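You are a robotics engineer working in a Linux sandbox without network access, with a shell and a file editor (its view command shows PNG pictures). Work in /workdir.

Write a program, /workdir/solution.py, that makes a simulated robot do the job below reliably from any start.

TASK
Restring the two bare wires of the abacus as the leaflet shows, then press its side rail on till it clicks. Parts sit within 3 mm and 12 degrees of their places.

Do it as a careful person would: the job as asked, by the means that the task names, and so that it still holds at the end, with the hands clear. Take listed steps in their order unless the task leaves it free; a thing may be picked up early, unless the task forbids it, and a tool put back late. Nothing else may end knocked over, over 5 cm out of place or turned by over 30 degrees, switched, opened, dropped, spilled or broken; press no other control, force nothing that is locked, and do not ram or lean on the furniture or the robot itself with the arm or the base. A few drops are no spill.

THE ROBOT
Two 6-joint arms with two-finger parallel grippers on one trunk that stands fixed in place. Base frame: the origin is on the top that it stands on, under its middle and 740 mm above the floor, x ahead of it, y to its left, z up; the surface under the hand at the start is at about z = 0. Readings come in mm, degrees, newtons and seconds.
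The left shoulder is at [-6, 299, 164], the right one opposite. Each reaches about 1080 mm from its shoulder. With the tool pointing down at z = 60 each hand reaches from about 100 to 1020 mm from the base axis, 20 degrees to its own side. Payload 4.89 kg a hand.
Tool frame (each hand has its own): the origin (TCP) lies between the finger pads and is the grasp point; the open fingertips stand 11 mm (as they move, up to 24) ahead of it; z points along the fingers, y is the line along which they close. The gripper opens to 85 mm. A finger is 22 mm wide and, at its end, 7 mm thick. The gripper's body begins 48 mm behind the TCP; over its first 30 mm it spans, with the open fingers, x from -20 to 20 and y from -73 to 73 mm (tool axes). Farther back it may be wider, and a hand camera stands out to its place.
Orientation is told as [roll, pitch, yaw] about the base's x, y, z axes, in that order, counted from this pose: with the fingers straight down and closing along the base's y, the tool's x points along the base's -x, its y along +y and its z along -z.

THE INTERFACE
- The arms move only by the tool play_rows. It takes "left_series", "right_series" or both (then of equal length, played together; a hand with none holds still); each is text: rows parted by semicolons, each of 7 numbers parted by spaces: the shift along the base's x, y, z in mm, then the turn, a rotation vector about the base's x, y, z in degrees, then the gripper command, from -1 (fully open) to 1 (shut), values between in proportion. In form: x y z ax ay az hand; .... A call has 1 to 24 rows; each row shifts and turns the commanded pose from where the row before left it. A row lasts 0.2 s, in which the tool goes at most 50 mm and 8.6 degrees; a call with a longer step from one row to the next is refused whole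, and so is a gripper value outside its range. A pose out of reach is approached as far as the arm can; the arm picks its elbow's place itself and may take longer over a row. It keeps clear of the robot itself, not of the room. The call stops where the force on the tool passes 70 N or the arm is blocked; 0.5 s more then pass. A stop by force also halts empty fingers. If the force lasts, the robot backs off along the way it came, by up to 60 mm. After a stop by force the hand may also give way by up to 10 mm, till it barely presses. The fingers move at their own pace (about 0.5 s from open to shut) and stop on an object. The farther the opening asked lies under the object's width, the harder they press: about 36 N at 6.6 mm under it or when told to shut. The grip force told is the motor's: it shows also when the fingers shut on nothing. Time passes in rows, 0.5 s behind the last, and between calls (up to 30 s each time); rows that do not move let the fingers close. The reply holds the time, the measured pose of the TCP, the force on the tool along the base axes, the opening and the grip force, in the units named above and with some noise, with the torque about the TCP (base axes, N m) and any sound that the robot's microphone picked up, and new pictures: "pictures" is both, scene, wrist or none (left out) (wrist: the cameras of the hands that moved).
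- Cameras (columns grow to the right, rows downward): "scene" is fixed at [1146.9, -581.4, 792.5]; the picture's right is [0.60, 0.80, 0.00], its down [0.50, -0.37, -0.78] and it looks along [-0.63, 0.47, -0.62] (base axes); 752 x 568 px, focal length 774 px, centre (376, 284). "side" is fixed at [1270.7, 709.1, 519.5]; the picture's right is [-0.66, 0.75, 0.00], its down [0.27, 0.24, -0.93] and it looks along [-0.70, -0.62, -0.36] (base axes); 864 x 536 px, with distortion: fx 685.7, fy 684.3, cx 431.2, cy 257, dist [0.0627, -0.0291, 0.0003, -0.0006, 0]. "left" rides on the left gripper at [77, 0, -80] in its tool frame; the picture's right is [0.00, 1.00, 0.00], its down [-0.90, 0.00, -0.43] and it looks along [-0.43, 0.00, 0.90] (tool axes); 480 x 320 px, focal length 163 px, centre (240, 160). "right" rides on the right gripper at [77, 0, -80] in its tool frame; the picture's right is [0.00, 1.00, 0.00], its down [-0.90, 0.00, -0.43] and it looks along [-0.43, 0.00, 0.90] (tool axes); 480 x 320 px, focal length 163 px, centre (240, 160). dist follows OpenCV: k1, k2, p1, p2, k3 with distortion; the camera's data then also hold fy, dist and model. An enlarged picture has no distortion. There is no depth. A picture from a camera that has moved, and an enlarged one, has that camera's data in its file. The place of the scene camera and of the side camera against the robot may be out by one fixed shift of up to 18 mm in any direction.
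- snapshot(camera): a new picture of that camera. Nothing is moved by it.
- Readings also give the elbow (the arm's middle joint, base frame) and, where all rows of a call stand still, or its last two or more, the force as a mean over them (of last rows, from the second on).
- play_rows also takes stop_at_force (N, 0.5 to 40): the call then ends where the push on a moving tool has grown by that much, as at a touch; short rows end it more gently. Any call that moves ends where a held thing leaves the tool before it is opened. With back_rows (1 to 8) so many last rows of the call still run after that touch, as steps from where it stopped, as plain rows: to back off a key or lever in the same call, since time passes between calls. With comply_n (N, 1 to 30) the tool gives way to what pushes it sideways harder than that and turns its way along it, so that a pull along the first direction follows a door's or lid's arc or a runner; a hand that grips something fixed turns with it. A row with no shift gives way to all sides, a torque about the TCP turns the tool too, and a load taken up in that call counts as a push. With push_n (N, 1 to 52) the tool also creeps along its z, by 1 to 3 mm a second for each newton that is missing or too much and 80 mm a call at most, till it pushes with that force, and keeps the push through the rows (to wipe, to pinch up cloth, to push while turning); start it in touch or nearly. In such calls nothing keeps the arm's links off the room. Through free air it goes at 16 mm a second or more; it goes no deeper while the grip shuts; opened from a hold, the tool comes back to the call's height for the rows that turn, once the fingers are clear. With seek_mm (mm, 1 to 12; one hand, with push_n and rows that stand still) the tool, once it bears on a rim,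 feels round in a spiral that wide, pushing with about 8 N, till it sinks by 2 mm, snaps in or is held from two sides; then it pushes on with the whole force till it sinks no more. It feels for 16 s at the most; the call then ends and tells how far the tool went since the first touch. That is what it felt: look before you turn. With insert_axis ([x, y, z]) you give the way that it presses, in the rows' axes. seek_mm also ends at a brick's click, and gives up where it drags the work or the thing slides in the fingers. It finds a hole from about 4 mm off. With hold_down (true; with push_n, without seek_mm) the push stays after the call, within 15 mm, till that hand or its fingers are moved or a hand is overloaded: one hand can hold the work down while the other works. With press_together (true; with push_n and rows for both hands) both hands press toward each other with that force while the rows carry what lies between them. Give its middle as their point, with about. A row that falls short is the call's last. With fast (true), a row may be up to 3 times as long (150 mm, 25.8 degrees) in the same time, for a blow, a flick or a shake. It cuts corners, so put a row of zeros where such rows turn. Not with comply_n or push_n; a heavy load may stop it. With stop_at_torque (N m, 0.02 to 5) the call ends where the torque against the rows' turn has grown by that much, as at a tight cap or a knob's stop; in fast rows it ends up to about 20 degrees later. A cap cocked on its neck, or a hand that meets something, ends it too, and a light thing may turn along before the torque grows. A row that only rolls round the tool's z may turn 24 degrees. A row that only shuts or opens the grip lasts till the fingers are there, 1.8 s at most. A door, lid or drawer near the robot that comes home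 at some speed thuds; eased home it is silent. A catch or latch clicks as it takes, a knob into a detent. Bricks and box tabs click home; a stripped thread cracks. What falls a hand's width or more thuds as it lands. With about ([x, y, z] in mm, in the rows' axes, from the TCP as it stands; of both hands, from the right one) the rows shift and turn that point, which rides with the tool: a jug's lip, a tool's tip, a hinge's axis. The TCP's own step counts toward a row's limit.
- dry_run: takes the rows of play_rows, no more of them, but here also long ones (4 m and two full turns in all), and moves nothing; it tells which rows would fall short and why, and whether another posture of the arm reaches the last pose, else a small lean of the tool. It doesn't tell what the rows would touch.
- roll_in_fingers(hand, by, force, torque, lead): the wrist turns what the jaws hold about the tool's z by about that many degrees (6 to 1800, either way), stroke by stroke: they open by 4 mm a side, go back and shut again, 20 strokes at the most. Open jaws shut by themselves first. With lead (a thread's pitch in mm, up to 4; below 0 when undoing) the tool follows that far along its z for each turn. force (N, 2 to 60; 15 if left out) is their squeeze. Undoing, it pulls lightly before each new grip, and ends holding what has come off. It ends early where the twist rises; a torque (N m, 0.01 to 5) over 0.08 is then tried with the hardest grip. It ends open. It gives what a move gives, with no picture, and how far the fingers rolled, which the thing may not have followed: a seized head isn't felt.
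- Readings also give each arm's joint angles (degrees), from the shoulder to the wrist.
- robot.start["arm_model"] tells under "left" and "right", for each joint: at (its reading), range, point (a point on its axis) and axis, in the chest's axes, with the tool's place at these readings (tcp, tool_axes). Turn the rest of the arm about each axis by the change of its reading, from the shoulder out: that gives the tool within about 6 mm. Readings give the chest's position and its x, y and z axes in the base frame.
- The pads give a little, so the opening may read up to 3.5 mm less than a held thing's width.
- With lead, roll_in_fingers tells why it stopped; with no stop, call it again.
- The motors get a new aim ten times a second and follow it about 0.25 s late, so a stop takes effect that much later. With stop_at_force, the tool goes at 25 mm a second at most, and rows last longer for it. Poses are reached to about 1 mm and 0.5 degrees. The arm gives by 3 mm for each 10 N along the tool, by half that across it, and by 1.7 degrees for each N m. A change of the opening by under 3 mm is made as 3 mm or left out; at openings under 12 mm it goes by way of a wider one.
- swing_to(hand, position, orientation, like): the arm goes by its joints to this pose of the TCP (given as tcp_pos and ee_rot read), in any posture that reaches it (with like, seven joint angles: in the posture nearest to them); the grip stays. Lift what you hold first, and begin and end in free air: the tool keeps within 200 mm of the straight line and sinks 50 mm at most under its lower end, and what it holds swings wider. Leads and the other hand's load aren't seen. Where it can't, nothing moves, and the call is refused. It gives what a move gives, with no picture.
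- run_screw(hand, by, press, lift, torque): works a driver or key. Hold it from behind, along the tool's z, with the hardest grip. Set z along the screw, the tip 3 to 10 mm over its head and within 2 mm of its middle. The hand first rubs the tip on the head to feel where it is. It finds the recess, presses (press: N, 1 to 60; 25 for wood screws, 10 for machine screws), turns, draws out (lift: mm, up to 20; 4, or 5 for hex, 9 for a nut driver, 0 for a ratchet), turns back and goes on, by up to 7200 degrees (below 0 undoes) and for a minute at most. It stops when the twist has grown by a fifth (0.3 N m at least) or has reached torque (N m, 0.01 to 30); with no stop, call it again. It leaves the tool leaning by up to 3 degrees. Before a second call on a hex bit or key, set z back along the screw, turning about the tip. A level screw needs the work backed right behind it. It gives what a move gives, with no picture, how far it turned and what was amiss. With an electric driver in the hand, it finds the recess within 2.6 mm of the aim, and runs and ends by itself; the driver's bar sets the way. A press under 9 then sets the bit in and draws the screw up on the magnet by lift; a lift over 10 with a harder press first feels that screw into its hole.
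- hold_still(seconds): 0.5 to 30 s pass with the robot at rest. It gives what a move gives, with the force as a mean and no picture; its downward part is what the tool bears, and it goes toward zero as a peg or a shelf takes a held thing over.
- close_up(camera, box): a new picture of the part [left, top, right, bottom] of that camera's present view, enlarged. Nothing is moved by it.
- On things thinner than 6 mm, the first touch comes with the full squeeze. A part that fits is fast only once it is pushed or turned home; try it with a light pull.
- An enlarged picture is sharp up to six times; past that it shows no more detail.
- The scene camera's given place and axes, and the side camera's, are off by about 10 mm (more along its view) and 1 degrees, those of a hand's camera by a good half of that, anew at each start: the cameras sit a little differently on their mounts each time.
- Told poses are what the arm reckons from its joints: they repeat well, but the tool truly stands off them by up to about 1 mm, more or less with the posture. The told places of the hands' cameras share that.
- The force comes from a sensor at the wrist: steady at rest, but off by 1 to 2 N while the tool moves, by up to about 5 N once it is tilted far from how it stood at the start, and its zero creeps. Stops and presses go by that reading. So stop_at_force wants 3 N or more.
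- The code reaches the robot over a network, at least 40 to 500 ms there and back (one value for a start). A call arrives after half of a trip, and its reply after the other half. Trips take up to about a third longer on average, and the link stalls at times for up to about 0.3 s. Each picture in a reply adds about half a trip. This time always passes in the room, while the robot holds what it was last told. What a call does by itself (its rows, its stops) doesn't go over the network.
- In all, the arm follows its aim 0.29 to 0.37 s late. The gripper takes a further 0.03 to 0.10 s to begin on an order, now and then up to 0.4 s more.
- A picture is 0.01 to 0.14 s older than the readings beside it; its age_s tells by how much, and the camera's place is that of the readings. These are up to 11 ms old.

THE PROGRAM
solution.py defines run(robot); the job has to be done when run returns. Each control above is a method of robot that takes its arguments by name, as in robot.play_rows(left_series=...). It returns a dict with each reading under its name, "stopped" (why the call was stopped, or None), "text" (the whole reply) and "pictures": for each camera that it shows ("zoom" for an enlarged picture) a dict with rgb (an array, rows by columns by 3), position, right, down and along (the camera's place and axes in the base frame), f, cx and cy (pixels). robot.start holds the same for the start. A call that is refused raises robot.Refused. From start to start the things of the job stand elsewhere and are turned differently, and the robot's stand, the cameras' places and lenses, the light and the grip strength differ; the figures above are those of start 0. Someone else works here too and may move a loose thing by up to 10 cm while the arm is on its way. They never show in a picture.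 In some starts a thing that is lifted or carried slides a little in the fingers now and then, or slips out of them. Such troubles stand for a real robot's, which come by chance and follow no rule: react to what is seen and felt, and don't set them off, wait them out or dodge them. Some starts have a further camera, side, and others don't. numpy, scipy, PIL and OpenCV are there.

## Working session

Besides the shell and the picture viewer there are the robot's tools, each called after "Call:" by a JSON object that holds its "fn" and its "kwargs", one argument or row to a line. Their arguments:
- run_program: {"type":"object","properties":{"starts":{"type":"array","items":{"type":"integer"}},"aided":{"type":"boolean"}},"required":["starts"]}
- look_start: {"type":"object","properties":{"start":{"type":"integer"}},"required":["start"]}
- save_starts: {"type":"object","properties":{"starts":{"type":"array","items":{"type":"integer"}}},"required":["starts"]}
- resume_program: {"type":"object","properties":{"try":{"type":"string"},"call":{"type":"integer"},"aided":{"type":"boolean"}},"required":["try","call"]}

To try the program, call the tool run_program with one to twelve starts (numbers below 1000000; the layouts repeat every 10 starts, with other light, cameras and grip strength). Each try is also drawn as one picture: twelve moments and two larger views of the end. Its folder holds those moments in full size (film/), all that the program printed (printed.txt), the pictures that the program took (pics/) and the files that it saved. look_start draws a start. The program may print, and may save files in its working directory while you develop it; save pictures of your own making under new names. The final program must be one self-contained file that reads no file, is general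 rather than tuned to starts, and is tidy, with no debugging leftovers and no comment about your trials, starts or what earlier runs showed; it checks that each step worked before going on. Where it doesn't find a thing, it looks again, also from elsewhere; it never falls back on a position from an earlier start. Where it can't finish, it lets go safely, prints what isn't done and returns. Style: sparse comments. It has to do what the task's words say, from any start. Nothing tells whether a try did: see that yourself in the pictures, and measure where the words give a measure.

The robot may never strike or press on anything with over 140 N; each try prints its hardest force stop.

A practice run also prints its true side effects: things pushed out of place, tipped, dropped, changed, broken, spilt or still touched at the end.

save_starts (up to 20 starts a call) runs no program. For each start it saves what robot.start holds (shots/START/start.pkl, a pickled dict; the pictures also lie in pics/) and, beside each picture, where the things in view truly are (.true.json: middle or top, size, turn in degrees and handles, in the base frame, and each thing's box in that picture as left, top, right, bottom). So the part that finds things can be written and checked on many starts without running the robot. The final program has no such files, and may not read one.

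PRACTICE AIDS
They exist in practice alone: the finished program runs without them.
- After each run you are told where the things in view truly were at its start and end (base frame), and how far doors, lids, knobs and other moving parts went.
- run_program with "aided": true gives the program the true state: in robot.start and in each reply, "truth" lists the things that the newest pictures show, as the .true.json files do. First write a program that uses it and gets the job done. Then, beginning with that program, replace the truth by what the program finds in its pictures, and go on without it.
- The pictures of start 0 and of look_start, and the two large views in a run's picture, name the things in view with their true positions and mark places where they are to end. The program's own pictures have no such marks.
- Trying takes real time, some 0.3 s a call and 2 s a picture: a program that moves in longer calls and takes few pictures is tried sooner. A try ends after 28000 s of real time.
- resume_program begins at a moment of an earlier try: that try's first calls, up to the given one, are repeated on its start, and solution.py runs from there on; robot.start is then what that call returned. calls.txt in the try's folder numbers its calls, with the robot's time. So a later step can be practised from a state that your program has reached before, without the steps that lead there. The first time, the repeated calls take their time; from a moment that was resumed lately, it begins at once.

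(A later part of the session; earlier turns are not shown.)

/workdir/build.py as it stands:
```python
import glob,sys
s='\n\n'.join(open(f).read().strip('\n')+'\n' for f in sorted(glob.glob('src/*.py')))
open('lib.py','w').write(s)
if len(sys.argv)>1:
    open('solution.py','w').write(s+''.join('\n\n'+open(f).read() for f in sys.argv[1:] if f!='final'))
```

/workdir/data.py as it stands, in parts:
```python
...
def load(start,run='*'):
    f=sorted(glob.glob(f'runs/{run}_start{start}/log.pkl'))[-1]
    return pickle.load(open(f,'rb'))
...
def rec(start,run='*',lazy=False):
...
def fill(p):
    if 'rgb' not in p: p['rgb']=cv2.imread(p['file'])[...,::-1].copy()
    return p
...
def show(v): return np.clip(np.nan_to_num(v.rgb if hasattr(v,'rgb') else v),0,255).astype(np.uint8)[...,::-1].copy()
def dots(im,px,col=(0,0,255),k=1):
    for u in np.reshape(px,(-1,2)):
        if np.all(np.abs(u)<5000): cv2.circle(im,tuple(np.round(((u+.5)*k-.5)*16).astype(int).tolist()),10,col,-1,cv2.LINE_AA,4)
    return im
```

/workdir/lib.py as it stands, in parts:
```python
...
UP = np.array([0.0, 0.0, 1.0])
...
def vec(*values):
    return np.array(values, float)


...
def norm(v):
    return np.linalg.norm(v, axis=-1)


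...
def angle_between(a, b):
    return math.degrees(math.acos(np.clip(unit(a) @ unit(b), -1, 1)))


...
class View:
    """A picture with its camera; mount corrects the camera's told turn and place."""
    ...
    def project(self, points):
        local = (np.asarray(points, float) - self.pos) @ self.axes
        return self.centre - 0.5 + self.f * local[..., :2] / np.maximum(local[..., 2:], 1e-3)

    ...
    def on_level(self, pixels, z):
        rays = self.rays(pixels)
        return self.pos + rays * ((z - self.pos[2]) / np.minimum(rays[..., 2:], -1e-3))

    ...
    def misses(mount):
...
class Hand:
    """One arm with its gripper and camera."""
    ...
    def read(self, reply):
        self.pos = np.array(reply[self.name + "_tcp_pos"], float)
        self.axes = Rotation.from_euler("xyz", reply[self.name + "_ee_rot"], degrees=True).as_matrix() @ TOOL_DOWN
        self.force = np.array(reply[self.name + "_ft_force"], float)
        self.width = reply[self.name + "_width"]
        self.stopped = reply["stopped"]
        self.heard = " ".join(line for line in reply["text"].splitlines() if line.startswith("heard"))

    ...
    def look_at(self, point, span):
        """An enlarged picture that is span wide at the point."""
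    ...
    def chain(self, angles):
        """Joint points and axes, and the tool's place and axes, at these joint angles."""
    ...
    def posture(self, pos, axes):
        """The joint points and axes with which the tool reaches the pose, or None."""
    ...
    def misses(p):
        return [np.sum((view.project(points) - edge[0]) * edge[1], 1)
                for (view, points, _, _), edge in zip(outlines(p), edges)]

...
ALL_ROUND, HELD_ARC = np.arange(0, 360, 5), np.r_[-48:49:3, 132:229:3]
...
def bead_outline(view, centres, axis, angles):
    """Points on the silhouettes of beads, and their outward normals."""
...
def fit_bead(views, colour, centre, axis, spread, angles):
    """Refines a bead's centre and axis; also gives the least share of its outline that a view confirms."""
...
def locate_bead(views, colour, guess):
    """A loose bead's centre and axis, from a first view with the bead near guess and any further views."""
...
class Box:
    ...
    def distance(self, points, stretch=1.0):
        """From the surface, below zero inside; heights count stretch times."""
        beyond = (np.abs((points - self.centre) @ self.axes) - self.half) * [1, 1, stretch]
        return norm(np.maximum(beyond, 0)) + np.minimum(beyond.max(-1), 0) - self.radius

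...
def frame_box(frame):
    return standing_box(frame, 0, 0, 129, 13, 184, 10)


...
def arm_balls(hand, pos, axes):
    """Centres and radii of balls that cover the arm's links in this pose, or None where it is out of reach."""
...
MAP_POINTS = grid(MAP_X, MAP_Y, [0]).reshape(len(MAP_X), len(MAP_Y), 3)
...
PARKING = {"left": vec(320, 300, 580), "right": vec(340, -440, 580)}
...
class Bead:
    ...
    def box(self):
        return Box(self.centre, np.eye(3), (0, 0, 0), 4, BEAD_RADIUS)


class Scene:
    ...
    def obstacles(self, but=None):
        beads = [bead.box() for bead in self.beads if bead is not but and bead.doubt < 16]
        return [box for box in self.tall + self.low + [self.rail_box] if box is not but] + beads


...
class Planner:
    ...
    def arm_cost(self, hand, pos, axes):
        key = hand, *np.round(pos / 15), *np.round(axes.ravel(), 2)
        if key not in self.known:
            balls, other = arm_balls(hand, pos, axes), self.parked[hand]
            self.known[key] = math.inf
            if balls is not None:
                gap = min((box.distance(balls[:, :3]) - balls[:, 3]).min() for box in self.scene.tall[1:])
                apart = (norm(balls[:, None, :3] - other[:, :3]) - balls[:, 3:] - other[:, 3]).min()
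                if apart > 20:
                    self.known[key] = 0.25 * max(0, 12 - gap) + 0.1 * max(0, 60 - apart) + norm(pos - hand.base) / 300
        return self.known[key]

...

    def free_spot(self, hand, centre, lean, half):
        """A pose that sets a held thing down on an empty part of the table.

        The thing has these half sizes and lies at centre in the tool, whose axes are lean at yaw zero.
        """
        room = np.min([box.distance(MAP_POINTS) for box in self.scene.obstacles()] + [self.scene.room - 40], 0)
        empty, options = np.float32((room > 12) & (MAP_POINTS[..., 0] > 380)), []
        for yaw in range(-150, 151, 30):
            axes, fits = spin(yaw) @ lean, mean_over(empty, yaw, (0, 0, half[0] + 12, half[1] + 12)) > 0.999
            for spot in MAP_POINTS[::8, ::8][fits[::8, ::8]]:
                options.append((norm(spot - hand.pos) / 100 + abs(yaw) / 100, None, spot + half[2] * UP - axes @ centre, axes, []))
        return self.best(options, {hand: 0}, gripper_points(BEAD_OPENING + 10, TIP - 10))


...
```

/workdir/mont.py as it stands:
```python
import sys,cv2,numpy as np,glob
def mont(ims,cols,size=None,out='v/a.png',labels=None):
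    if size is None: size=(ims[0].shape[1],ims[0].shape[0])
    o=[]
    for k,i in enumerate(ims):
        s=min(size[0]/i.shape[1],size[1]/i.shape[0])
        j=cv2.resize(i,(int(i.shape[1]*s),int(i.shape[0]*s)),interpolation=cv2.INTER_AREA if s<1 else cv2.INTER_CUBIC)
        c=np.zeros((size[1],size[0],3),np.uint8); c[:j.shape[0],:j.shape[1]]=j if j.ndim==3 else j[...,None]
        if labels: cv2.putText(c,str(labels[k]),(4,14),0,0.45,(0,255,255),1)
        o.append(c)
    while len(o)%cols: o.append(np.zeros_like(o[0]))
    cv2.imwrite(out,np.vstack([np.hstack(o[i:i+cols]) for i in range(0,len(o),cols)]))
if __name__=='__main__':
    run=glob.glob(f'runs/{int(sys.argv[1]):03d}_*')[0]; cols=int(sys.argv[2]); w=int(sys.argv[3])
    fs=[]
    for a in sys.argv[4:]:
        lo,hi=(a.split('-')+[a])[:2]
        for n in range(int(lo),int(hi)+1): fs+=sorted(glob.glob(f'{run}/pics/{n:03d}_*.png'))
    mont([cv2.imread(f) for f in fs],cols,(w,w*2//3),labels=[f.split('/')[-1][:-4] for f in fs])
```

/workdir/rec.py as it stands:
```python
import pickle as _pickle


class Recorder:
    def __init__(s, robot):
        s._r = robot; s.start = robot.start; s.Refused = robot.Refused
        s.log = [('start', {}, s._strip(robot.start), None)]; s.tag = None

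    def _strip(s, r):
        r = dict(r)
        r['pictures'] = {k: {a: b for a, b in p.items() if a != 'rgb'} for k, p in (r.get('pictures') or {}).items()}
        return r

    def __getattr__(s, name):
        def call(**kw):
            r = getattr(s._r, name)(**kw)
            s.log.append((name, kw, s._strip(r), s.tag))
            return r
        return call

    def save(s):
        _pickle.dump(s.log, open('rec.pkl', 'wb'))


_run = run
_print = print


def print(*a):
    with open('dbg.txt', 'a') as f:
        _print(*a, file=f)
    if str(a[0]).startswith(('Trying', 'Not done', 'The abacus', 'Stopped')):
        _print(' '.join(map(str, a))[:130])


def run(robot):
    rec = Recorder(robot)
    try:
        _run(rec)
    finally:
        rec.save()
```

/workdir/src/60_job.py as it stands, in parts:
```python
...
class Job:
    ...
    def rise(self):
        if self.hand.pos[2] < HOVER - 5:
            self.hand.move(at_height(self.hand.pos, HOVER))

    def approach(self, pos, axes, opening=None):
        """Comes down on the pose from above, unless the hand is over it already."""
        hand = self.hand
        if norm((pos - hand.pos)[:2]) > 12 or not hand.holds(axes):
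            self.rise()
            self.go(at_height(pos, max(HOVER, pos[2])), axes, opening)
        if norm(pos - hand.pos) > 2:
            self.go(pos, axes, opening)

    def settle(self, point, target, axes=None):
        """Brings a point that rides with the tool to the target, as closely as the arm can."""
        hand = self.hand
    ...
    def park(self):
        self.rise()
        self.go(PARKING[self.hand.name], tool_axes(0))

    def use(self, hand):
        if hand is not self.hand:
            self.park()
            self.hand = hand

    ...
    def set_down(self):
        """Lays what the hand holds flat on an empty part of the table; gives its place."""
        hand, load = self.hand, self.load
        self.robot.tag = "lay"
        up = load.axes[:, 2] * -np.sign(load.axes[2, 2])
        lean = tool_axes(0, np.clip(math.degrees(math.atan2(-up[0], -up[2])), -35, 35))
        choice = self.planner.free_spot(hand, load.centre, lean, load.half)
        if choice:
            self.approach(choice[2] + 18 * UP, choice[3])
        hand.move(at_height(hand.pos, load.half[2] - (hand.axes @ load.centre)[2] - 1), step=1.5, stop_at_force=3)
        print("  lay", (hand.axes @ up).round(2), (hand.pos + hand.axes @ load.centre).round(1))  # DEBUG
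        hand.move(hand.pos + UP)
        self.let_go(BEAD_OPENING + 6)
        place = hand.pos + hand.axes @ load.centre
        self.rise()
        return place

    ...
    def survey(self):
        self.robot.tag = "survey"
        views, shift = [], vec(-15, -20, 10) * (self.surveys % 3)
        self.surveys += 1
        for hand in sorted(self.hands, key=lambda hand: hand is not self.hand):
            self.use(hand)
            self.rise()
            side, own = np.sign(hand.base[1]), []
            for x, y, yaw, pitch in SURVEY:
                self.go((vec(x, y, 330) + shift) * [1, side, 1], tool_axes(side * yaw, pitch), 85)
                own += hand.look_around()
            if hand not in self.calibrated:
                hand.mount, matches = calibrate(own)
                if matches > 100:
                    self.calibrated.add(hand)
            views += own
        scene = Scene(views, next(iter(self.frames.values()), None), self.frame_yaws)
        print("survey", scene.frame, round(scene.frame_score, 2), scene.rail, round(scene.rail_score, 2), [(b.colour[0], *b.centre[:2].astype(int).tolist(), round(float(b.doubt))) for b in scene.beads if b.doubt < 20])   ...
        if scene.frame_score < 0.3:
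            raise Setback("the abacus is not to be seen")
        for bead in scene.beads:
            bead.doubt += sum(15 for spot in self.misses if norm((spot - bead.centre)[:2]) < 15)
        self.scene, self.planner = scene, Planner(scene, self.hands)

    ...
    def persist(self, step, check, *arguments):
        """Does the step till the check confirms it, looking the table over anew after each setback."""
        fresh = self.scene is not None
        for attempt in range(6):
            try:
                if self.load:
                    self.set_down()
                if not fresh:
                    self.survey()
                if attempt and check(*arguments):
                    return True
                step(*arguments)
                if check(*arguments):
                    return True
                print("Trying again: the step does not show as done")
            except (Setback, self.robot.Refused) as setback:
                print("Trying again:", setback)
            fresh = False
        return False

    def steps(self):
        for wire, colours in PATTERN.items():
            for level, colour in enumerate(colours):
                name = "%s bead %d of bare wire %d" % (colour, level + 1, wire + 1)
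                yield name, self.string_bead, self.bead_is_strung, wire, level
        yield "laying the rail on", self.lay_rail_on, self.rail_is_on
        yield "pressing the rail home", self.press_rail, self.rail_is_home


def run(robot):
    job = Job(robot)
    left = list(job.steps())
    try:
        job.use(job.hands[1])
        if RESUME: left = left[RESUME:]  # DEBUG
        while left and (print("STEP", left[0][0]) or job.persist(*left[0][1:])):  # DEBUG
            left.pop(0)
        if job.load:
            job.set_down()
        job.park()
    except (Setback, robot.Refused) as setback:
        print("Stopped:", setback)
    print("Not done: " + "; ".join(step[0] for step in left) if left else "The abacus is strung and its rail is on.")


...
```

View /workdir/runs/017_start73/film.png

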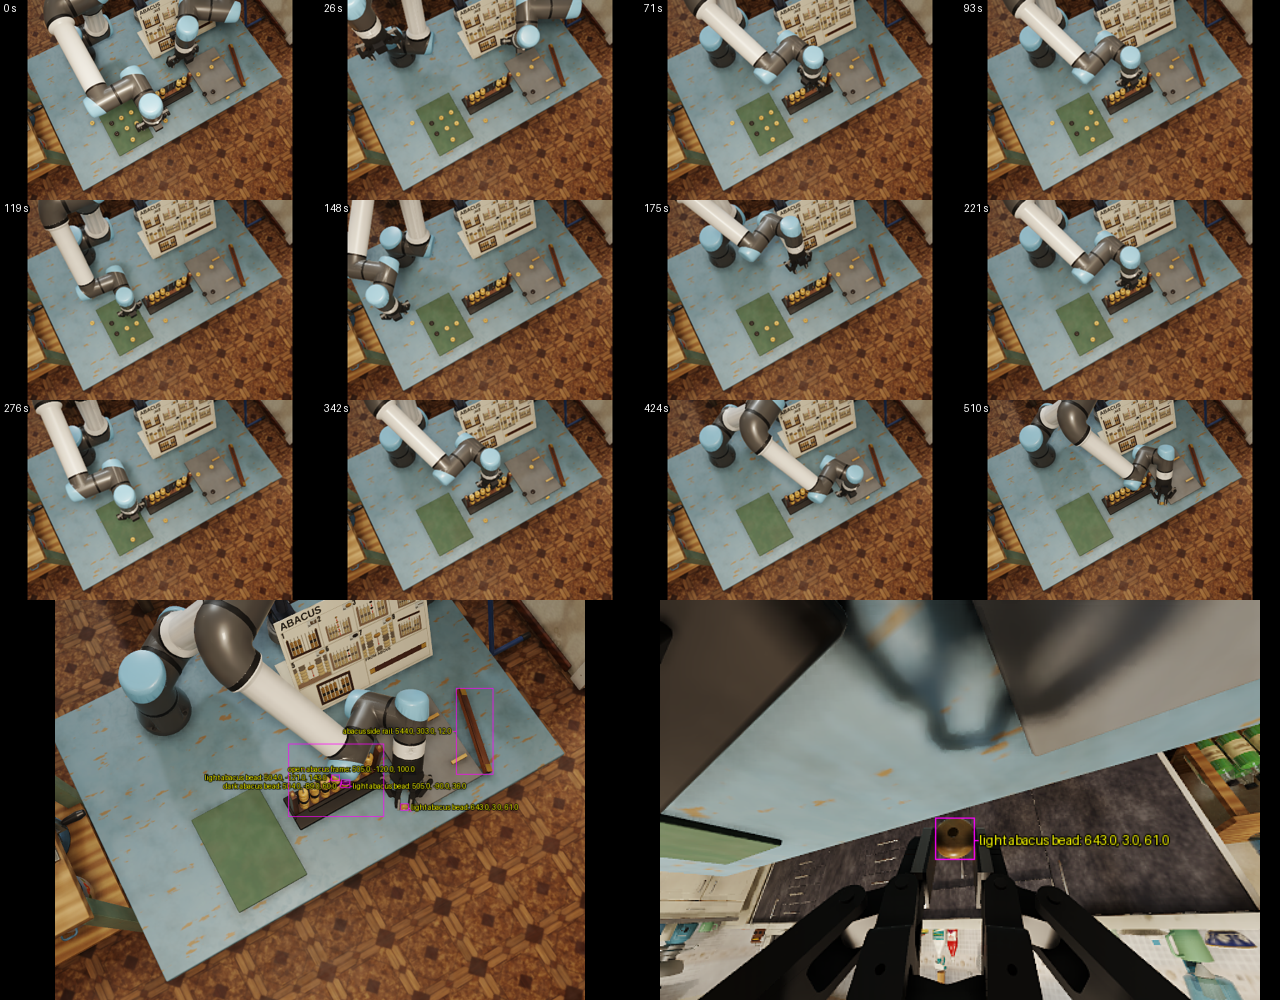

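```bash
cd /workdir && cat > stats.py <<'E'
import sys,glob,re,numpy as np
np.set_printoptions(precision=2,suppress=True,linewidth=200)
def nums(l): return [float(x) for x in re.findall(r'-?\d+\.?\d*(?:e-?\d+)?',l)]
for d in sorted(sum([glob.glob(f'runs/{a.zfill(3)}*') for a in sys.argv[1:]],[])):
    T=open(d+'/dbg.txt').read().splitlines(); S={}; rail=False; out=[]
    for l in T:
        if l.startswith('STEP lay'): rail=True
        w=l.split()[0] if l.split() else ''
        if w=='STEP': step=l[5:]; continue
        if w in('Trying','Stopped:','Not','lay'): out.append(f'   !{step[:13]}{step[-2:]}: {l[:150]}')
        elif rail and w in('rail','held','lowered','close','touch') or w=='push' and 'heard' in l: out.append('    '+re.sub(r'\s+',' ',l))
        elif not rail: S.setdefault(w,[]).append((nums(l),l))
    def col(k,f): return np.array([f(n) for n,_ in S.get(k,[])] or [np.nan])
    s=np.sort(col('sight',lambda n:n[-1]))[:3]
    print(d[5:],'sight',s,'held',col('held',lambda n:n[6]).min(),'dx',np.abs(col('held',lambda n:n[0])).max(),'count',np.sort(col('count',lambda n:n[0]))[:3],'wires',col('wires',lambda n:n[4]).min(),col('wires',lambda n:n[5]).min(),
      'set',col('settled',lambda n:np.hypot(*n[:2])).max().round(2),'insF',col('insert',lambda n:np.linalg.norm(n[3:6])).max().round(1),'fail',sum('False' in l for _,l in S.get('insert',[])),'gripF',col('grip',lambda n:np.linalg.norm(n[4:7])).max().round(1))
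    print('\n'.join(out))
E
python3 stats.py 17; grep -n "" runs/017_start70/dbg.txt | grep -B6 -A6 Trying | cut -c1-400
```

```text
017_start70 sight [0.35 0.54 0.56] held 0.7 dx 0.95 count [0.04 0.65 0.73] wires 0.9 0.86 set 1.0 insF 1.9 fail 0 gripF 2.3
   !light bead 1  2: Trying again: a bead is not where it was
     rail [523.2 418.7 26.9] [-0.7 0.1 0.1] 0.73
     close 1.0
     held [-0.56 -1.37 0.65] [-0.01 0.14 0. ] 1.0 21.8
     lowered 3.0 [-0.5 -0.3 1.3] True
     rail [503.6 80.5 183.4] [-0. 0.1 90. ] 0.76
     rail on [2.5 2.1]
     touch [-0.2 0.4 1.4] [ 0.2 -0.3 0.9] 
     push 22 [0.6 0.2 0.2] [-2.1 2.1 20.7] heard: snap
     rail [503.9 79.6 182.3] [-0.7 -0.3 90. ] 0.81
     rail on [0.8 2.1]
017_start73 sight [0.54 0.58 0.6 ] held 0.71 dx 1.66 count [0.62 0.77 0.85] wires 0.93 0.83 set 1.05 insF 1.2 fail 0 gripF 1.3
   !light bead 4  2: Trying again: the arm did not get there (stopped in row 5 (right hand): the arm was blocked (forearm on something outside); the commanded pose is now 
   !light bead 4  2: Trying again: the arm did not get there (stopped in row 2 (right hand): the arm was blocked (forearm on something outside); the commanded pose is now 
   !light bead 4  2: Trying again: the arm did not get there (stopped in row 2 (right hand): the arm was blocked (forearm on something outside); the commanded pose is now 
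   !light bead 4  2: Trying again: the arm did not get there (stopped in row 2 (right hand): the arm was blocked (forearm on something outside); the commanded pose is now 
   !light bead 4  2: Trying again: the arm did not get there (stopped in row 2 (right hand): the arm was blocked (forearm on something outside); the commanded pose is now 
   !light bead 4  2: Trying again: the arm did not get there (stopped in row 2 (right hand): the arm was blocked (forearm on something outside); the commanded pose is now 
   !light bead 4  2: Stopped: the arm did not get there (stopped in row 2 (right hand): the arm was blocked (forearm on something outside); the commanded pose is now the m
   !light bead 4  2: Not done: light bead 4 of bare wire 2; laying the rail on; pressing the rail home
101:  settled [ 0.23  0.23 -0.25]
102:  insert True [  0.2   0.1 -19.4] [ 0.2 -0.5  1. ] 22.6
103:  count 1.0
104:STEP light bead 1 of bare wire 2
105:  sight light [600.2  10.4   6.3] tilt 0 share 1.00
106:  sight light [599.5  10.6   7.8] tilt 3 share 0.35
107:Trying again: a bead is not where it was
108:survey [503.25540459  79.79926635  -0.82248354  90.14581035] 1.0 [526.  422.    0.    0.6] 0.86 [('d', 494, -252, 0), ('d', 556, -254, 0), ('l', 532, 240, 0), ('l', 600, 10, 0), ('d', 478, 226, 17)]
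109:  count 0.04
110:  sight light [530.1 239.2   5.6] tilt 53 share 0.86
111:  sight light [530.  239.7   6.4] tilt 2 share 0.78
112:  plan left -90 [-21.  -0.   0.] [ 6.  -0.  20.3]
113:  grip [-0.   0.9  0.5] 22.2 [-0.8  1.  -1.9]
```

```bash
cd /workdir && python3 - <<'E'
from data import *
from lib import *
L=rec(70,'017',True)
P=[e[2]['pictures']['zoom'] for e in L if e[3]=='pick' and e[0]=='close_up']
print(len(P))
ims=[cv2.resize(fill(p)['rgb'][...,::-1],(240,160),interpolation=cv2.INTER_AREA) for p in P]
while len(ims)%6: ims.append(ims[0]*0)
cv2.imwrite('v/a.png',np.vstack([np.hstack(ims[i:i+6]) for i in range(0,len(ims),6)]))
E
grep sight runs/017_start70/dbg.txt | awk '{print $NF}' | paste -sd' '
```

```text
30
1.00 0.68 1.00 0.57 1.00 0.68 1.00 0.83 0.88 0.56 0.83 0.56 1.00 0.64 1.00 0.64 1.00 0.92 1.00 0.99 1.00 0.35 0.86 0.78 0.92 0.54 0.89 0.57 1.00 0.79
```

View /workdir/v/a.png

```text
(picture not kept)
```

```bash
cd /workdir && cat > t_v.py <<'E'
from data import *
import lib
from lib import *
sets=[]
for s in (70,73):
    L=rec(s,'017',True); mounts={}; pend=None
    T=[l for l in open(f'runs/017_start{s}/dbg.txt') if l.startswith('  sight')]; k=0
    for e in L:
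        if e[0]=='note': mounts[e[1]['hand']]=e[1]['mount']
        if e[3]=='pick' and e[0]=='close_up':
            l=T[k]; k+=1
            v=View(fill(e[2]['pictures']['zoom']),mounts[e[1]['camera']])
            c=np.array(l[l.index('[')+1:l.index(']')].split(),float)
            if k%2: pend=v
            elif 'tilt 8' not in l: sets.append((l.split()[1],c,pend,v))
for R,H,C in [(12.25,6.05,5),(12.25,6.05,3.2),(12.1,6.05,5),(12.1,6.05,3.2),(12.1,6.2,3.2),(12.0,6.0,4),(12.1,6.0,6.5),(12.0,6.4,4)]:
    lib.BEAD_RADIUS,lib.BEAD_HALF,lib.BEAD_CORE=R,H,C
    sh=np.array([fit_bead([a,b],col,c,UP,(3,3,3,12,12),ALL_ROUND)[2] for col,c,a,b in sets])
    print(R,H,C,sh.mean().round(2),np.sort(sh)[:6])
E
python3 build.py && python3 t_v.py
```

```text
12.25 6.05 5 0.71 [0.36 0.54 0.54 0.56 0.56 0.57]
12.25 6.05 3.2 0.7 [0.33 0.54 0.54 0.54 0.56 0.57]
12.1 6.05 5 0.72 [0.35 0.5  0.56 0.57 0.6  0.64]
12.1 6.05 3.2 0.72 [0.5  0.5  0.57 0.58 0.6  0.64]
12.1 6.2 3.2 0.72 [0.49 0.5  0.57 0.57 0.61 0.64]
12.0 6.0 4 0.68 [0.49 0.5  0.51 0.53 0.54 0.6 ]
12.1 6.0 6.5 0.73 [0.35 0.5  0.57 0.6  0.61 0.64]
12.0 6.4 4 0.68 [0.49 0.5  0.51 0.53 0.54 0.6 ]
```

```bash
cd /workdir && cat >> t_v.py <<'E'
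lib.BEAD_RADIUS,lib.BEAD_HALF,lib.BEAD_CORE=12.25,6.05,5
ims=[]
for col,c,a,b in sets:
    cc,ax,sh=fit_bead([a,b],col,c,UP,(3,3,3,12,12),ALL_ROUND)
    s1=fit_bead([b],col,cc,UP,(3,3,.1,1,1),ALL_ROUND)
    if sh<0.6 and len(ims)<6:
        print(col,cc,ax,round(sh,2),s1[0],round(s1[2],2))
        im=cv2.resize(show(b),None,fx=2,fy=2,interpolation=cv2.INTER_CUBIC)
        dots(im,b.project(bead_outline(b,cc,ax,ALL_ROUND)[0]),k=2)
        ims.append(im[120:520,280:680])
cv2.imwrite('v/a.png',np.vstack([np.hstack(ims[i:i+3]) for i in (0,3)]))
E
sed -i 's/^for R,H,C in \[.*/for R,H,C in []:/' t_v.py; python3 t_v.py
```

```text
dark [552.47 284.09  14.85] [ 0.04 -0.    1.  ] 0.56 [552.34 284.15  14.85] 0.82
dark [588.51 342.43  15.48] [ 0.02 -0.02  1.  ] 0.56 [588.45 342.47  15.48] 0.82
light [599.36  10.41   8.03] [0.03 0.01 1.  ] 0.36 [599.25  10.38   8.03] 0.94
dark [ 494.58 -250.93   13.69] [-0.02 -0.02  1.  ] 0.54 [ 494.64 -250.92   13.69] 0.94
dark [ 557.05 -252.62   13.09] [-0.02 -0.01  1.  ] 0.57 [ 557.07 -252.61   13.09] 0.93
dark [ 556.75 -452.55   15.93] [0.03 0.02 1.  ] 0.6 [ 556.69 -452.57   15.93] 0.88
```

View /workdir/v/a.png

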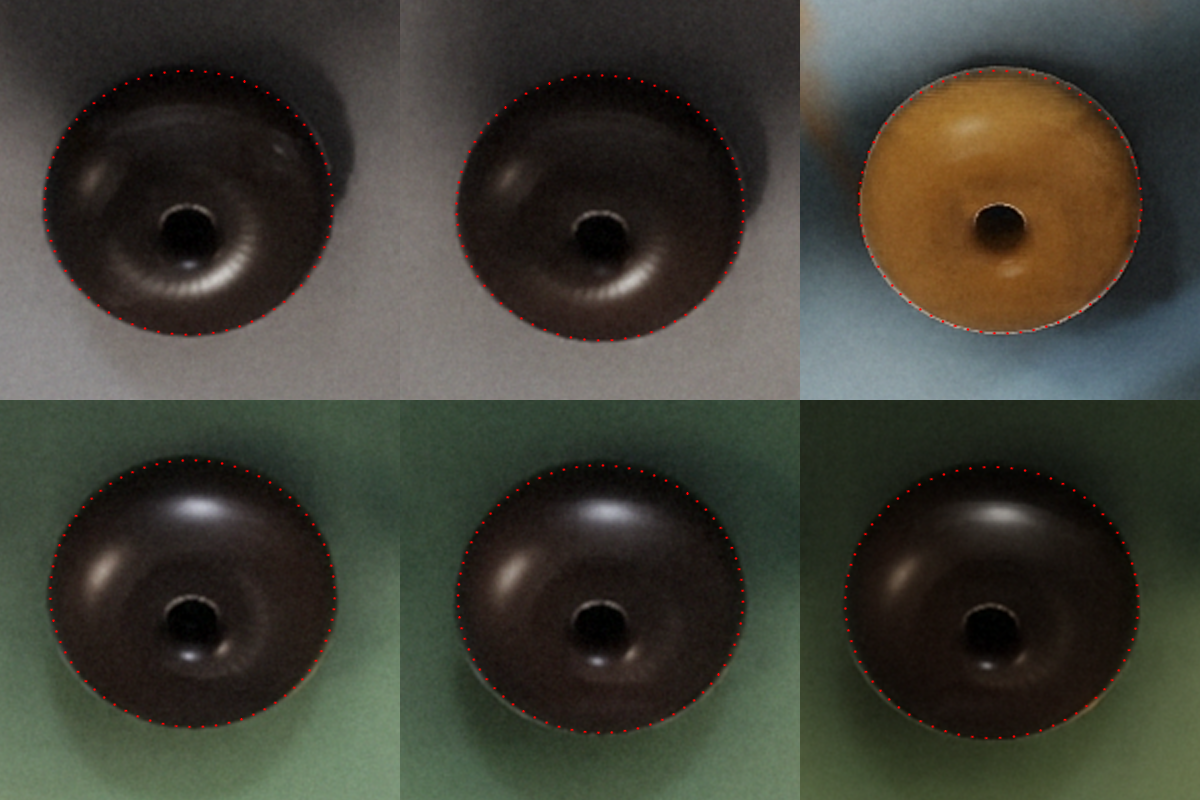

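```bash
cd /workdir && cat > ed.py <<'E'
def sub(f,a,b):
    import glob
    f=glob.glob(f'src/{f}*')[0]
    s=open(f).read(); assert s.count(a)==1,(f,a,s.count(a)); open(f,'w').write(s.replace(a,b))
E
python3 - <<'E'
from ed import sub
sub('60','''        if abs(axis[2]) > 0.9 and (len(views) == 1 or abs(level - centre[2]) < 3.5):
            centre = views[-1].on_level(views[-1].project(centre), level)
            centre, axis = fit_bead(views[-1:], bead.colour, centre, UP, (2, 2, 0.1, 1, 1), ALL_ROUND)[0], UP
        bead.centre, bead.axis = centre, axis
        return share > 0.4
''','''        if abs(axis[2]) > 0.9 and (len(views) == 1 or abs(level - centre[2]) < 4.5):
            centre, axis = views[-1].on_level(views[-1].project(centre), level), UP
        bead.centre, _, share = fit_bead(views[-1:], bead.colour, centre, axis, (2, 2, 0.1, 1, 1), ALL_ROUND)
        print("  sight", bead.colour, bead.centre.round(1), "tilt %.0f share %.2f" % (angle_between(axis * np.sign(axis[2]), UP), share))  # DEBUG
        bead.axis = axis
        return share > 0.45
''')
sub('60','''        centre, axis, share = locate_bead(views, bead.colour, bead.centre)
        print("  sight", bead.colour, centre.round(1), "tilt %.0f share %.2f" % (angle_between(axis * np.sign(axis[2]), UP), share))  # DEBUG
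''','''        centre, axis = locate_bead(views, bead.colour, bead.centre)
        print("  raw", centre.round(1), "tilt %.0f" % angle_between(axis * np.sign(axis[2]), UP))  # DEBUG
''')
sub('30','(3, 3, 3, 12, 12), ALL_ROUND)','(3, 3, 3, 12, 12), ALL_ROUND)[:2]')
sub('60','self.hand.look_at(bead.centre, 80)','self.hand.look_at(bead.centre, 100)')
sub('60','math.atan2(-up[0], -up[2])','math.atan2(up[0], -up[2])')
E
python3 build.py; python3 - <<'E'
from data import *
from lib import *
L=rec(73,'017',True)
class R: start=L[0][2]
H={n:Hand(R,n) for n in('left','right')}
fb=frame_box(vec(505,-120,0,90)); out=[]
for n,e in enumerate(L):
    if e[0]=='play_rows':
        h=H['left' if 'left_series' in e[1] else 'right']; h.read(e[2])
        b=arm_balls(h,h.pos,h.axes)
        g=fb.distance(b[:,:3])-b[:,3]
        out.append((g.min().round(1),n,e[3],h.pos,int(g.argmin()),len(g)))
for o in sorted(out,key=lambda o:o[0])[:12]: print(o)
E
```

```text
(np.float64(-7.9), 301, 'pick', array([669.2, 154.5,  32. ]), 53, 70)
(np.float64(-7.8), 300, 'pick', array([669.2, 154.5,  32.1]), 53, 70)
(np.float64(13.0), 310, 'lay', array([633.4,   7.8,  80.6]), 68, 70)
(np.float64(13.1), 308, 'lay', array([633.9,   8.6,  80.8]), 52, 70)
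(np.float64(13.8), 304, 'lay', array([629.6,   6.8,  82.5]), 69, 70)
(np.float64(14.1), 307, 'lay', array([632.8,   7.8,  84.9]), 69, 70)
(np.float64(14.3), 305, 'lay', array([631.5,   8.2,  83. ]), 69, 70)
(np.float64(14.4), 306, 'lay', array([632.4,   8.2,  84.1]), 69, 70)
(np.float64(15.3), 309, 'lay', array([634.3,   8.4,  85.4]), 69, 70)
(np.float64(27.2), 297, 'pick', array([673.6, 155.6,  72.8]), 53, 70)
(np.float64(28.8), 299, 'pick', array([669. , 154.5,  77. ]), 53, 70)
(np.float64(31.8), 202, 'pick', array([486.2,  84.8,  35.4]), 69, 70)
```

```bash
cd /workdir && python3 - <<'E'
from data import *
from lib import *
L=rec(73,'017',True)
class R: start=L[0][2]
h=Hand(R,'right')
print(h.model)
for n in (300,304,308):
    r=L[n][2]; h.read(r); a=np.array(r['right_joint angles']); print(n,a,r['right_elbow'])
    P,A,t,_=h.chain(a); print(P.round(),t)
    print(h.posture(h.pos,h.axes)[0].round()); print(A[4])
    print(arm_balls(h,h.pos,h.axes)[50:56])
E
ls runs/017_start73/film | head -20
```

```text
{'at': array([ 0.45, 14.  ,  0.  , 79.2 , 93.15, 89.99,  0.37]), 'range': array([[-170.,  170.],
       [ -95.,  112.],
       [   0.,    0.],
       [   2.,  164.],
       [ -66.,  273.],
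       [-170.,  170.],
       [-175.,  175.]]), 'point': array([[  60. , -420. ,    0. ],
       [  58.9, -282. ,    0. ],
       [  58.9, -282. ,    0. ],
       [ 162.8, -412.2,  412.4],
       [ 554.1, -409.1,  390.5],
       [ 553.1, -282.1,  390.5],
       [ 653.1, -281.3,  290.4]]), 'axis': array([[ 0.  ,  0.  ,  1.  ],
       [-0.01,  1.  ,  0.  ],
       [ 0.  ,  0.  ,  0.  ],
       [-0.01,  1.  ,  0.  ],
       [ 0.01, -1.  ,  0.  ],
       [-1.  , -0.01,  0.  ],
       [-0.  ,  0.  , -1.  ]]), 'slides': array([0., 0., 0., 0., 0., 0., 0.]), 'tcp': array([ 652.9, -281.3,  148.4]), 'tool_axes': array([[-1., -0.,  0.],
       [-0.,  1.,  0.],
       [-0.,  0., -1.]])}
300 [ 39.1  51.4   0.   72.7 145.8 107.6  36.3] [313.1, -204.9, 428.9]
[[  60. -420.  164.]
 [ -27. -313.  164.]
 [ -27. -313.  164.]
 [ 313. -205.  429.]
 [ 565.   -0.  209.]
 [ 485.   98.  209.]
 [ 604.  156.  158.]] [669.58 153.8   32.01]
[[  60. -420.  164.]
 [ -27. -313.  164.]
 [ -27. -313.  164.]
 [ 313. -205.  429.]
 [ 565.    0.  209.]
 [ 485.   98.  209.]
 [ 603.  156.  158.]]
[ 0.63 -0.78 -0.  ]
[[564.87   0.   209.29  45.  ]
 [564.87   0.   209.29  48.  ]
 [551.51  16.42 209.29  48.  ]
 [538.15  32.83 209.29  48.  ]
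 [524.79  49.25 209.29  48.  ]
 [511.42  65.67 209.29  48.  ]]
304 [ 36.4  37.2   0.   92.6 146.1 122.   62.2] [262.9, -261.9, 501.9]
[[  60. -420.  164.]
 [ -22. -309.  164.]
 [ -22. -309.  164.]
 [ 263. -262.  503.]
 [ 505.  -83.  252.]
 [ 430.   19.  252.]
 [ 558.   48.  198.]] [629.41   7.02  82.69]
[[  60. -420.  164.]
 [ -22. -309.  164.]
 [ -22. -309.  164.]
 [ 263. -262.  502.]
 [ 505.  -83.  251.]
 [ 430.   19.  251.]
 [ 558.   47.  198.]]
[ 0.59 -0.8  -0.  ]
[[505.19 -83.4  251.45  45.  ]
 [505.19 -83.4  251.45  48.  ]
 [492.64 -66.36 251.45  48.  ]
 [480.09 -49.31 251.45  48.  ]
 [467.53 -32.27 251.45  48.  ]
 [454.98 -15.23 251.45  48.  ]]
308 [ 36.3  37.7   0.   92.9 148.7 121.9  61.9] [265.0, -260.9, 500.0]
[[  60. -420.  164.]
 [ -22. -309.  164.]
 [ -22. -309.  164.]
 [ 265. -260.  500.]
 [ 505.  -84.  245.]
 [ 430.   18.  245.]
 [ 559.   47.  196.]] [633.74   9.1   80.95]
[[  60. -420.  164.]
 [ -22. -309.  164.]
 [ -22. -309.  164.]
 [ 265. -261.  500.]
 [ 505.  -85.  245.]
 [ 430.   18.  245.]
 [ 559.   47.  195.]]
[ 0.59 -0.81 -0.  ]
[[505.26 -84.81 245.08  45.  ]
 [505.26 -84.81 245.08  48.  ]
 [492.75 -67.74 245.08  48.  ]
 [480.23 -50.67 245.08  48.  ]
 [467.71 -33.6  245.08  48.  ]
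 [455.19 -16.53 245.08  48.  ]]
00_0s.png
01_26s.png
02_71s.png
03_93s.png
04_119s.png
05_148s.png
06_175s.png
07_221s.png
08_276s.png
09_342s.png
10_424s.png
11_510s.png
```

```bash
cd /workdir && python3 - <<'E'
from ed import sub
sub('50','''                gap = min((box.distance(balls[:, :3]) - balls[:, 3]).min() for box in self.scene.tall[1:])
                apart = (norm(balls[:, None, :3] - other[:, :3]) - balls[:, 3:] - other[:, 3]).min()
                if apart > 20:
                    self.known[key] = 0.25 * max(0, 12 - gap) + 0.1 * max(0, 60 - apart) + norm(pos - hand.base) / 300
''','''                gaps = [(box.distance(balls[:, :3]) - balls[:, 3]).min() for box in self.scene.tall]
                apart = (norm(balls[:, None, :3] - other[:, :3]) - balls[:, 3:] - other[:, 3]).min()
                if apart > 20 and gaps[0] > 5:
                    self.known[key] = 0.25 * max(0, 12 - min(gaps)) + 0.1 * max(0, 60 - apart) + norm(pos - hand.base) / 300
''')
sub('50','def free_spot(self, hand, centre, lean, half):','def free_spot(self, hand, centre, lean, half, shunned):')
sub('50','''an empty part of the table.

        The thing''','''an empty part of the table, away from the shunned places.

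        The thing''')
sub('50','''        room = np.min([box.distance(MAP_POINTS) for box in self.scene.obstacles()] + [self.scene.room - 40], 0)
''','''        room = [box.distance(MAP_POINTS) for box in self.scene.obstacles()] + [norm(MAP_POINTS - spot) - 50 for spot in shunned]
        room = np.min(room + [self.scene.room - 40], 0)
''')
sub('60','''        choice = self.planner.free_spot(hand, load.centre, lean, load.half)
        if choice:
            self.approach(choice[2] + 18 * UP, choice[3])
''','''        self.rise()
        choice = self.planner.free_spot(hand, load.centre, lean, load.half, self.misses)
        if choice:
            self.misses.append(choice[2])
            self.approach(choice[2] + 18 * UP, choice[3])
            self.misses.pop()
''')
sub('60','''    def steps(self):''','''    def withdraw(self):
        """Puts away what the hand still holds and takes the hand out of the way."""
        for _ in range(3):
            try:
                if self.load:
                    self.set_down()
                return self.park()
            except (Setback, self.robot.Refused) as setback:
                print("Trying again:", setback)

    def steps(self):''')
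s=open('src/60_job.py').read()
i=s.index('def run(robot):')
s=s[:i]+'''def run(robot):
    job = Job(robot)
    left = list(job.steps())
    left = left[RESUME:]  # DEBUG
    while left and job.persist(*left[0][1:]):
        left.pop(0)
    job.withdraw()
    print("Not done: " + "; ".join(step[0] for step in left) if left else "The abacus is strung and its rail is on.")
RESUME = 0  # DEBUG
'''
s=s.replace('''        fresh = self.scene is not None
''','''        fresh = self.scene is not None
        print("STEP", step.__name__[:3], *arguments)  # DEBUG
''')
s=s.replace('''        for hand in sorted(self.hands, key=lambda hand: hand is not self.hand):
            self.use(hand)
''','''        for hand in sorted(self.hands, key=lambda hand: (hand is self.hand) == (self.scene is None)):
            self.use(hand)
''')
open('src/60_job.py','w').write(s)
E
grep -n "def survey" -A14 src/60_job.py
```

```text
123:    def survey(self):
124-        self.robot.tag = "survey"
125-        views, shift = [], vec(-15, -20, 10) * (self.surveys % 3)
126-        self.surveys += 1
127-        for hand in sorted(self.hands, key=lambda hand: (hand is self.hand) == (self.scene is None)):
128-            self.use(hand)
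129-            self.rise()
130-            side, own = np.sign(hand.base[1]), []
131-            for x, y, yaw, pitch in SURVEY:
132-                self.go((vec(x, y, 330) + shift) * [1, side, 1], tool_axes(side * yaw, pitch), 85)
133-                own += hand.look_around()
134-            if hand not in self.calibrated:
135-                hand.mount, matches = calibrate(own)
136-                if matches > 100:
137-                    self.calibrated.add(hand)
```

```bash
cd /workdir && python3 - <<'E'
from ed import sub
sub('60','(hand is self.hand) == (self.scene is None)','hand is not self.hand')
sub('60','''    def use(self, hand):
        if hand is not self.hand:
            self.park()
            self.hand = hand
''','''    def other(self, hand):
        return self.hands[hand is self.hands[0]]

    def use(self, hand):
        """Makes this the working hand, once the other one is parked."""
        self.hand = self.other(hand)
        if norm(self.hand.pos - PARKING[self.hand.name]) > 20:
            self.park()
        self.hand = hand
''')
sub('60','''        giver, load = self.hand, self.load
        taker = self.hands[giver is self.hands[0]]
''','''        giver, taker, load = self.hand, self.other(self.hand), self.load
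''')
E
sed -i "s/step=l\[5:\]/step=l[5:]/; s/{step\[:13\]}{step\[-2:\]}/{step}/" stats.py
python3 build.py rec.py; python3 t_plan.py 2>&1 | cut -c1-260
```

```text
30 rail left -1 [-25.  -0.  20.] [np.float64(2.1), inf] [50, -110] beads l [532. 242.] 0 -80 21 1.7; 10s
31 rail left 126 [-55.   0.  20.] [np.float64(4.3), inf] [110, 10] beads r [ 656. -368.] 0 0 0 5.5; l [624. 404.] 0 0 0 5.5; l [486. 228.] 12 -90 21 1.6; l [496. 242.] 18 -100 28 1.6; 16s
32 rail right 1 [-25.   0.  20.] [np.float64(4.1), np.float64(2.6)] [50, -110] beads NONE [480.  26.] 14 10s
33 rail right -17 [-25.  -0.  20.] [np.float64(8.8), np.float64(2.9)] [-10, -110] beads NONE [232. 354.] 16 NONE [478.  26.] 17 11s
34 rail left -43 [-25.  -0.  20.] [np.float64(4.9), np.float64(10.5)] [70, -110] beads NONE [480.  26.] 8 NONE [232. 356.] 14 NONE [262. 354.] 15 20s
35 rail left 85 [-25.  -0.  20.] [np.float64(1.3), np.float64(2.9)] [110, -110] beads l [648. 530.] 0 0 0 11.3; r [ 532. -370.] 0 0 0 4.4; NONE [484. 226.] 18 19s
36 rail right 91 [-55.  -0.  24.] [np.float64(6.3), np.float64(2.9)] [-10, 10] beads NONE [232. 354.] 3 NONE [478.  26.] 11 12s
37 rail right 17 [-25.   0.  20.] [np.float64(3.6), np.float64(2.6)] [30, -110] beads NONE [478.  26.] 10 11s
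38 rail left 3 [-25.   0.  20.] [np.float64(11.0), inf] [-10, -110] beads l [590. 392.] 0 0 0 4.0; l [676. 426.] 0 0 0 10.0; l [478. 278.] 18 -90 21 1.5; 16s
39 rail right 71 [-25.  -0.  20.] [np.float64(3.6), np.float64(2.8)] [-10, 10] beads NONE [480.  26.] 13 11s
```

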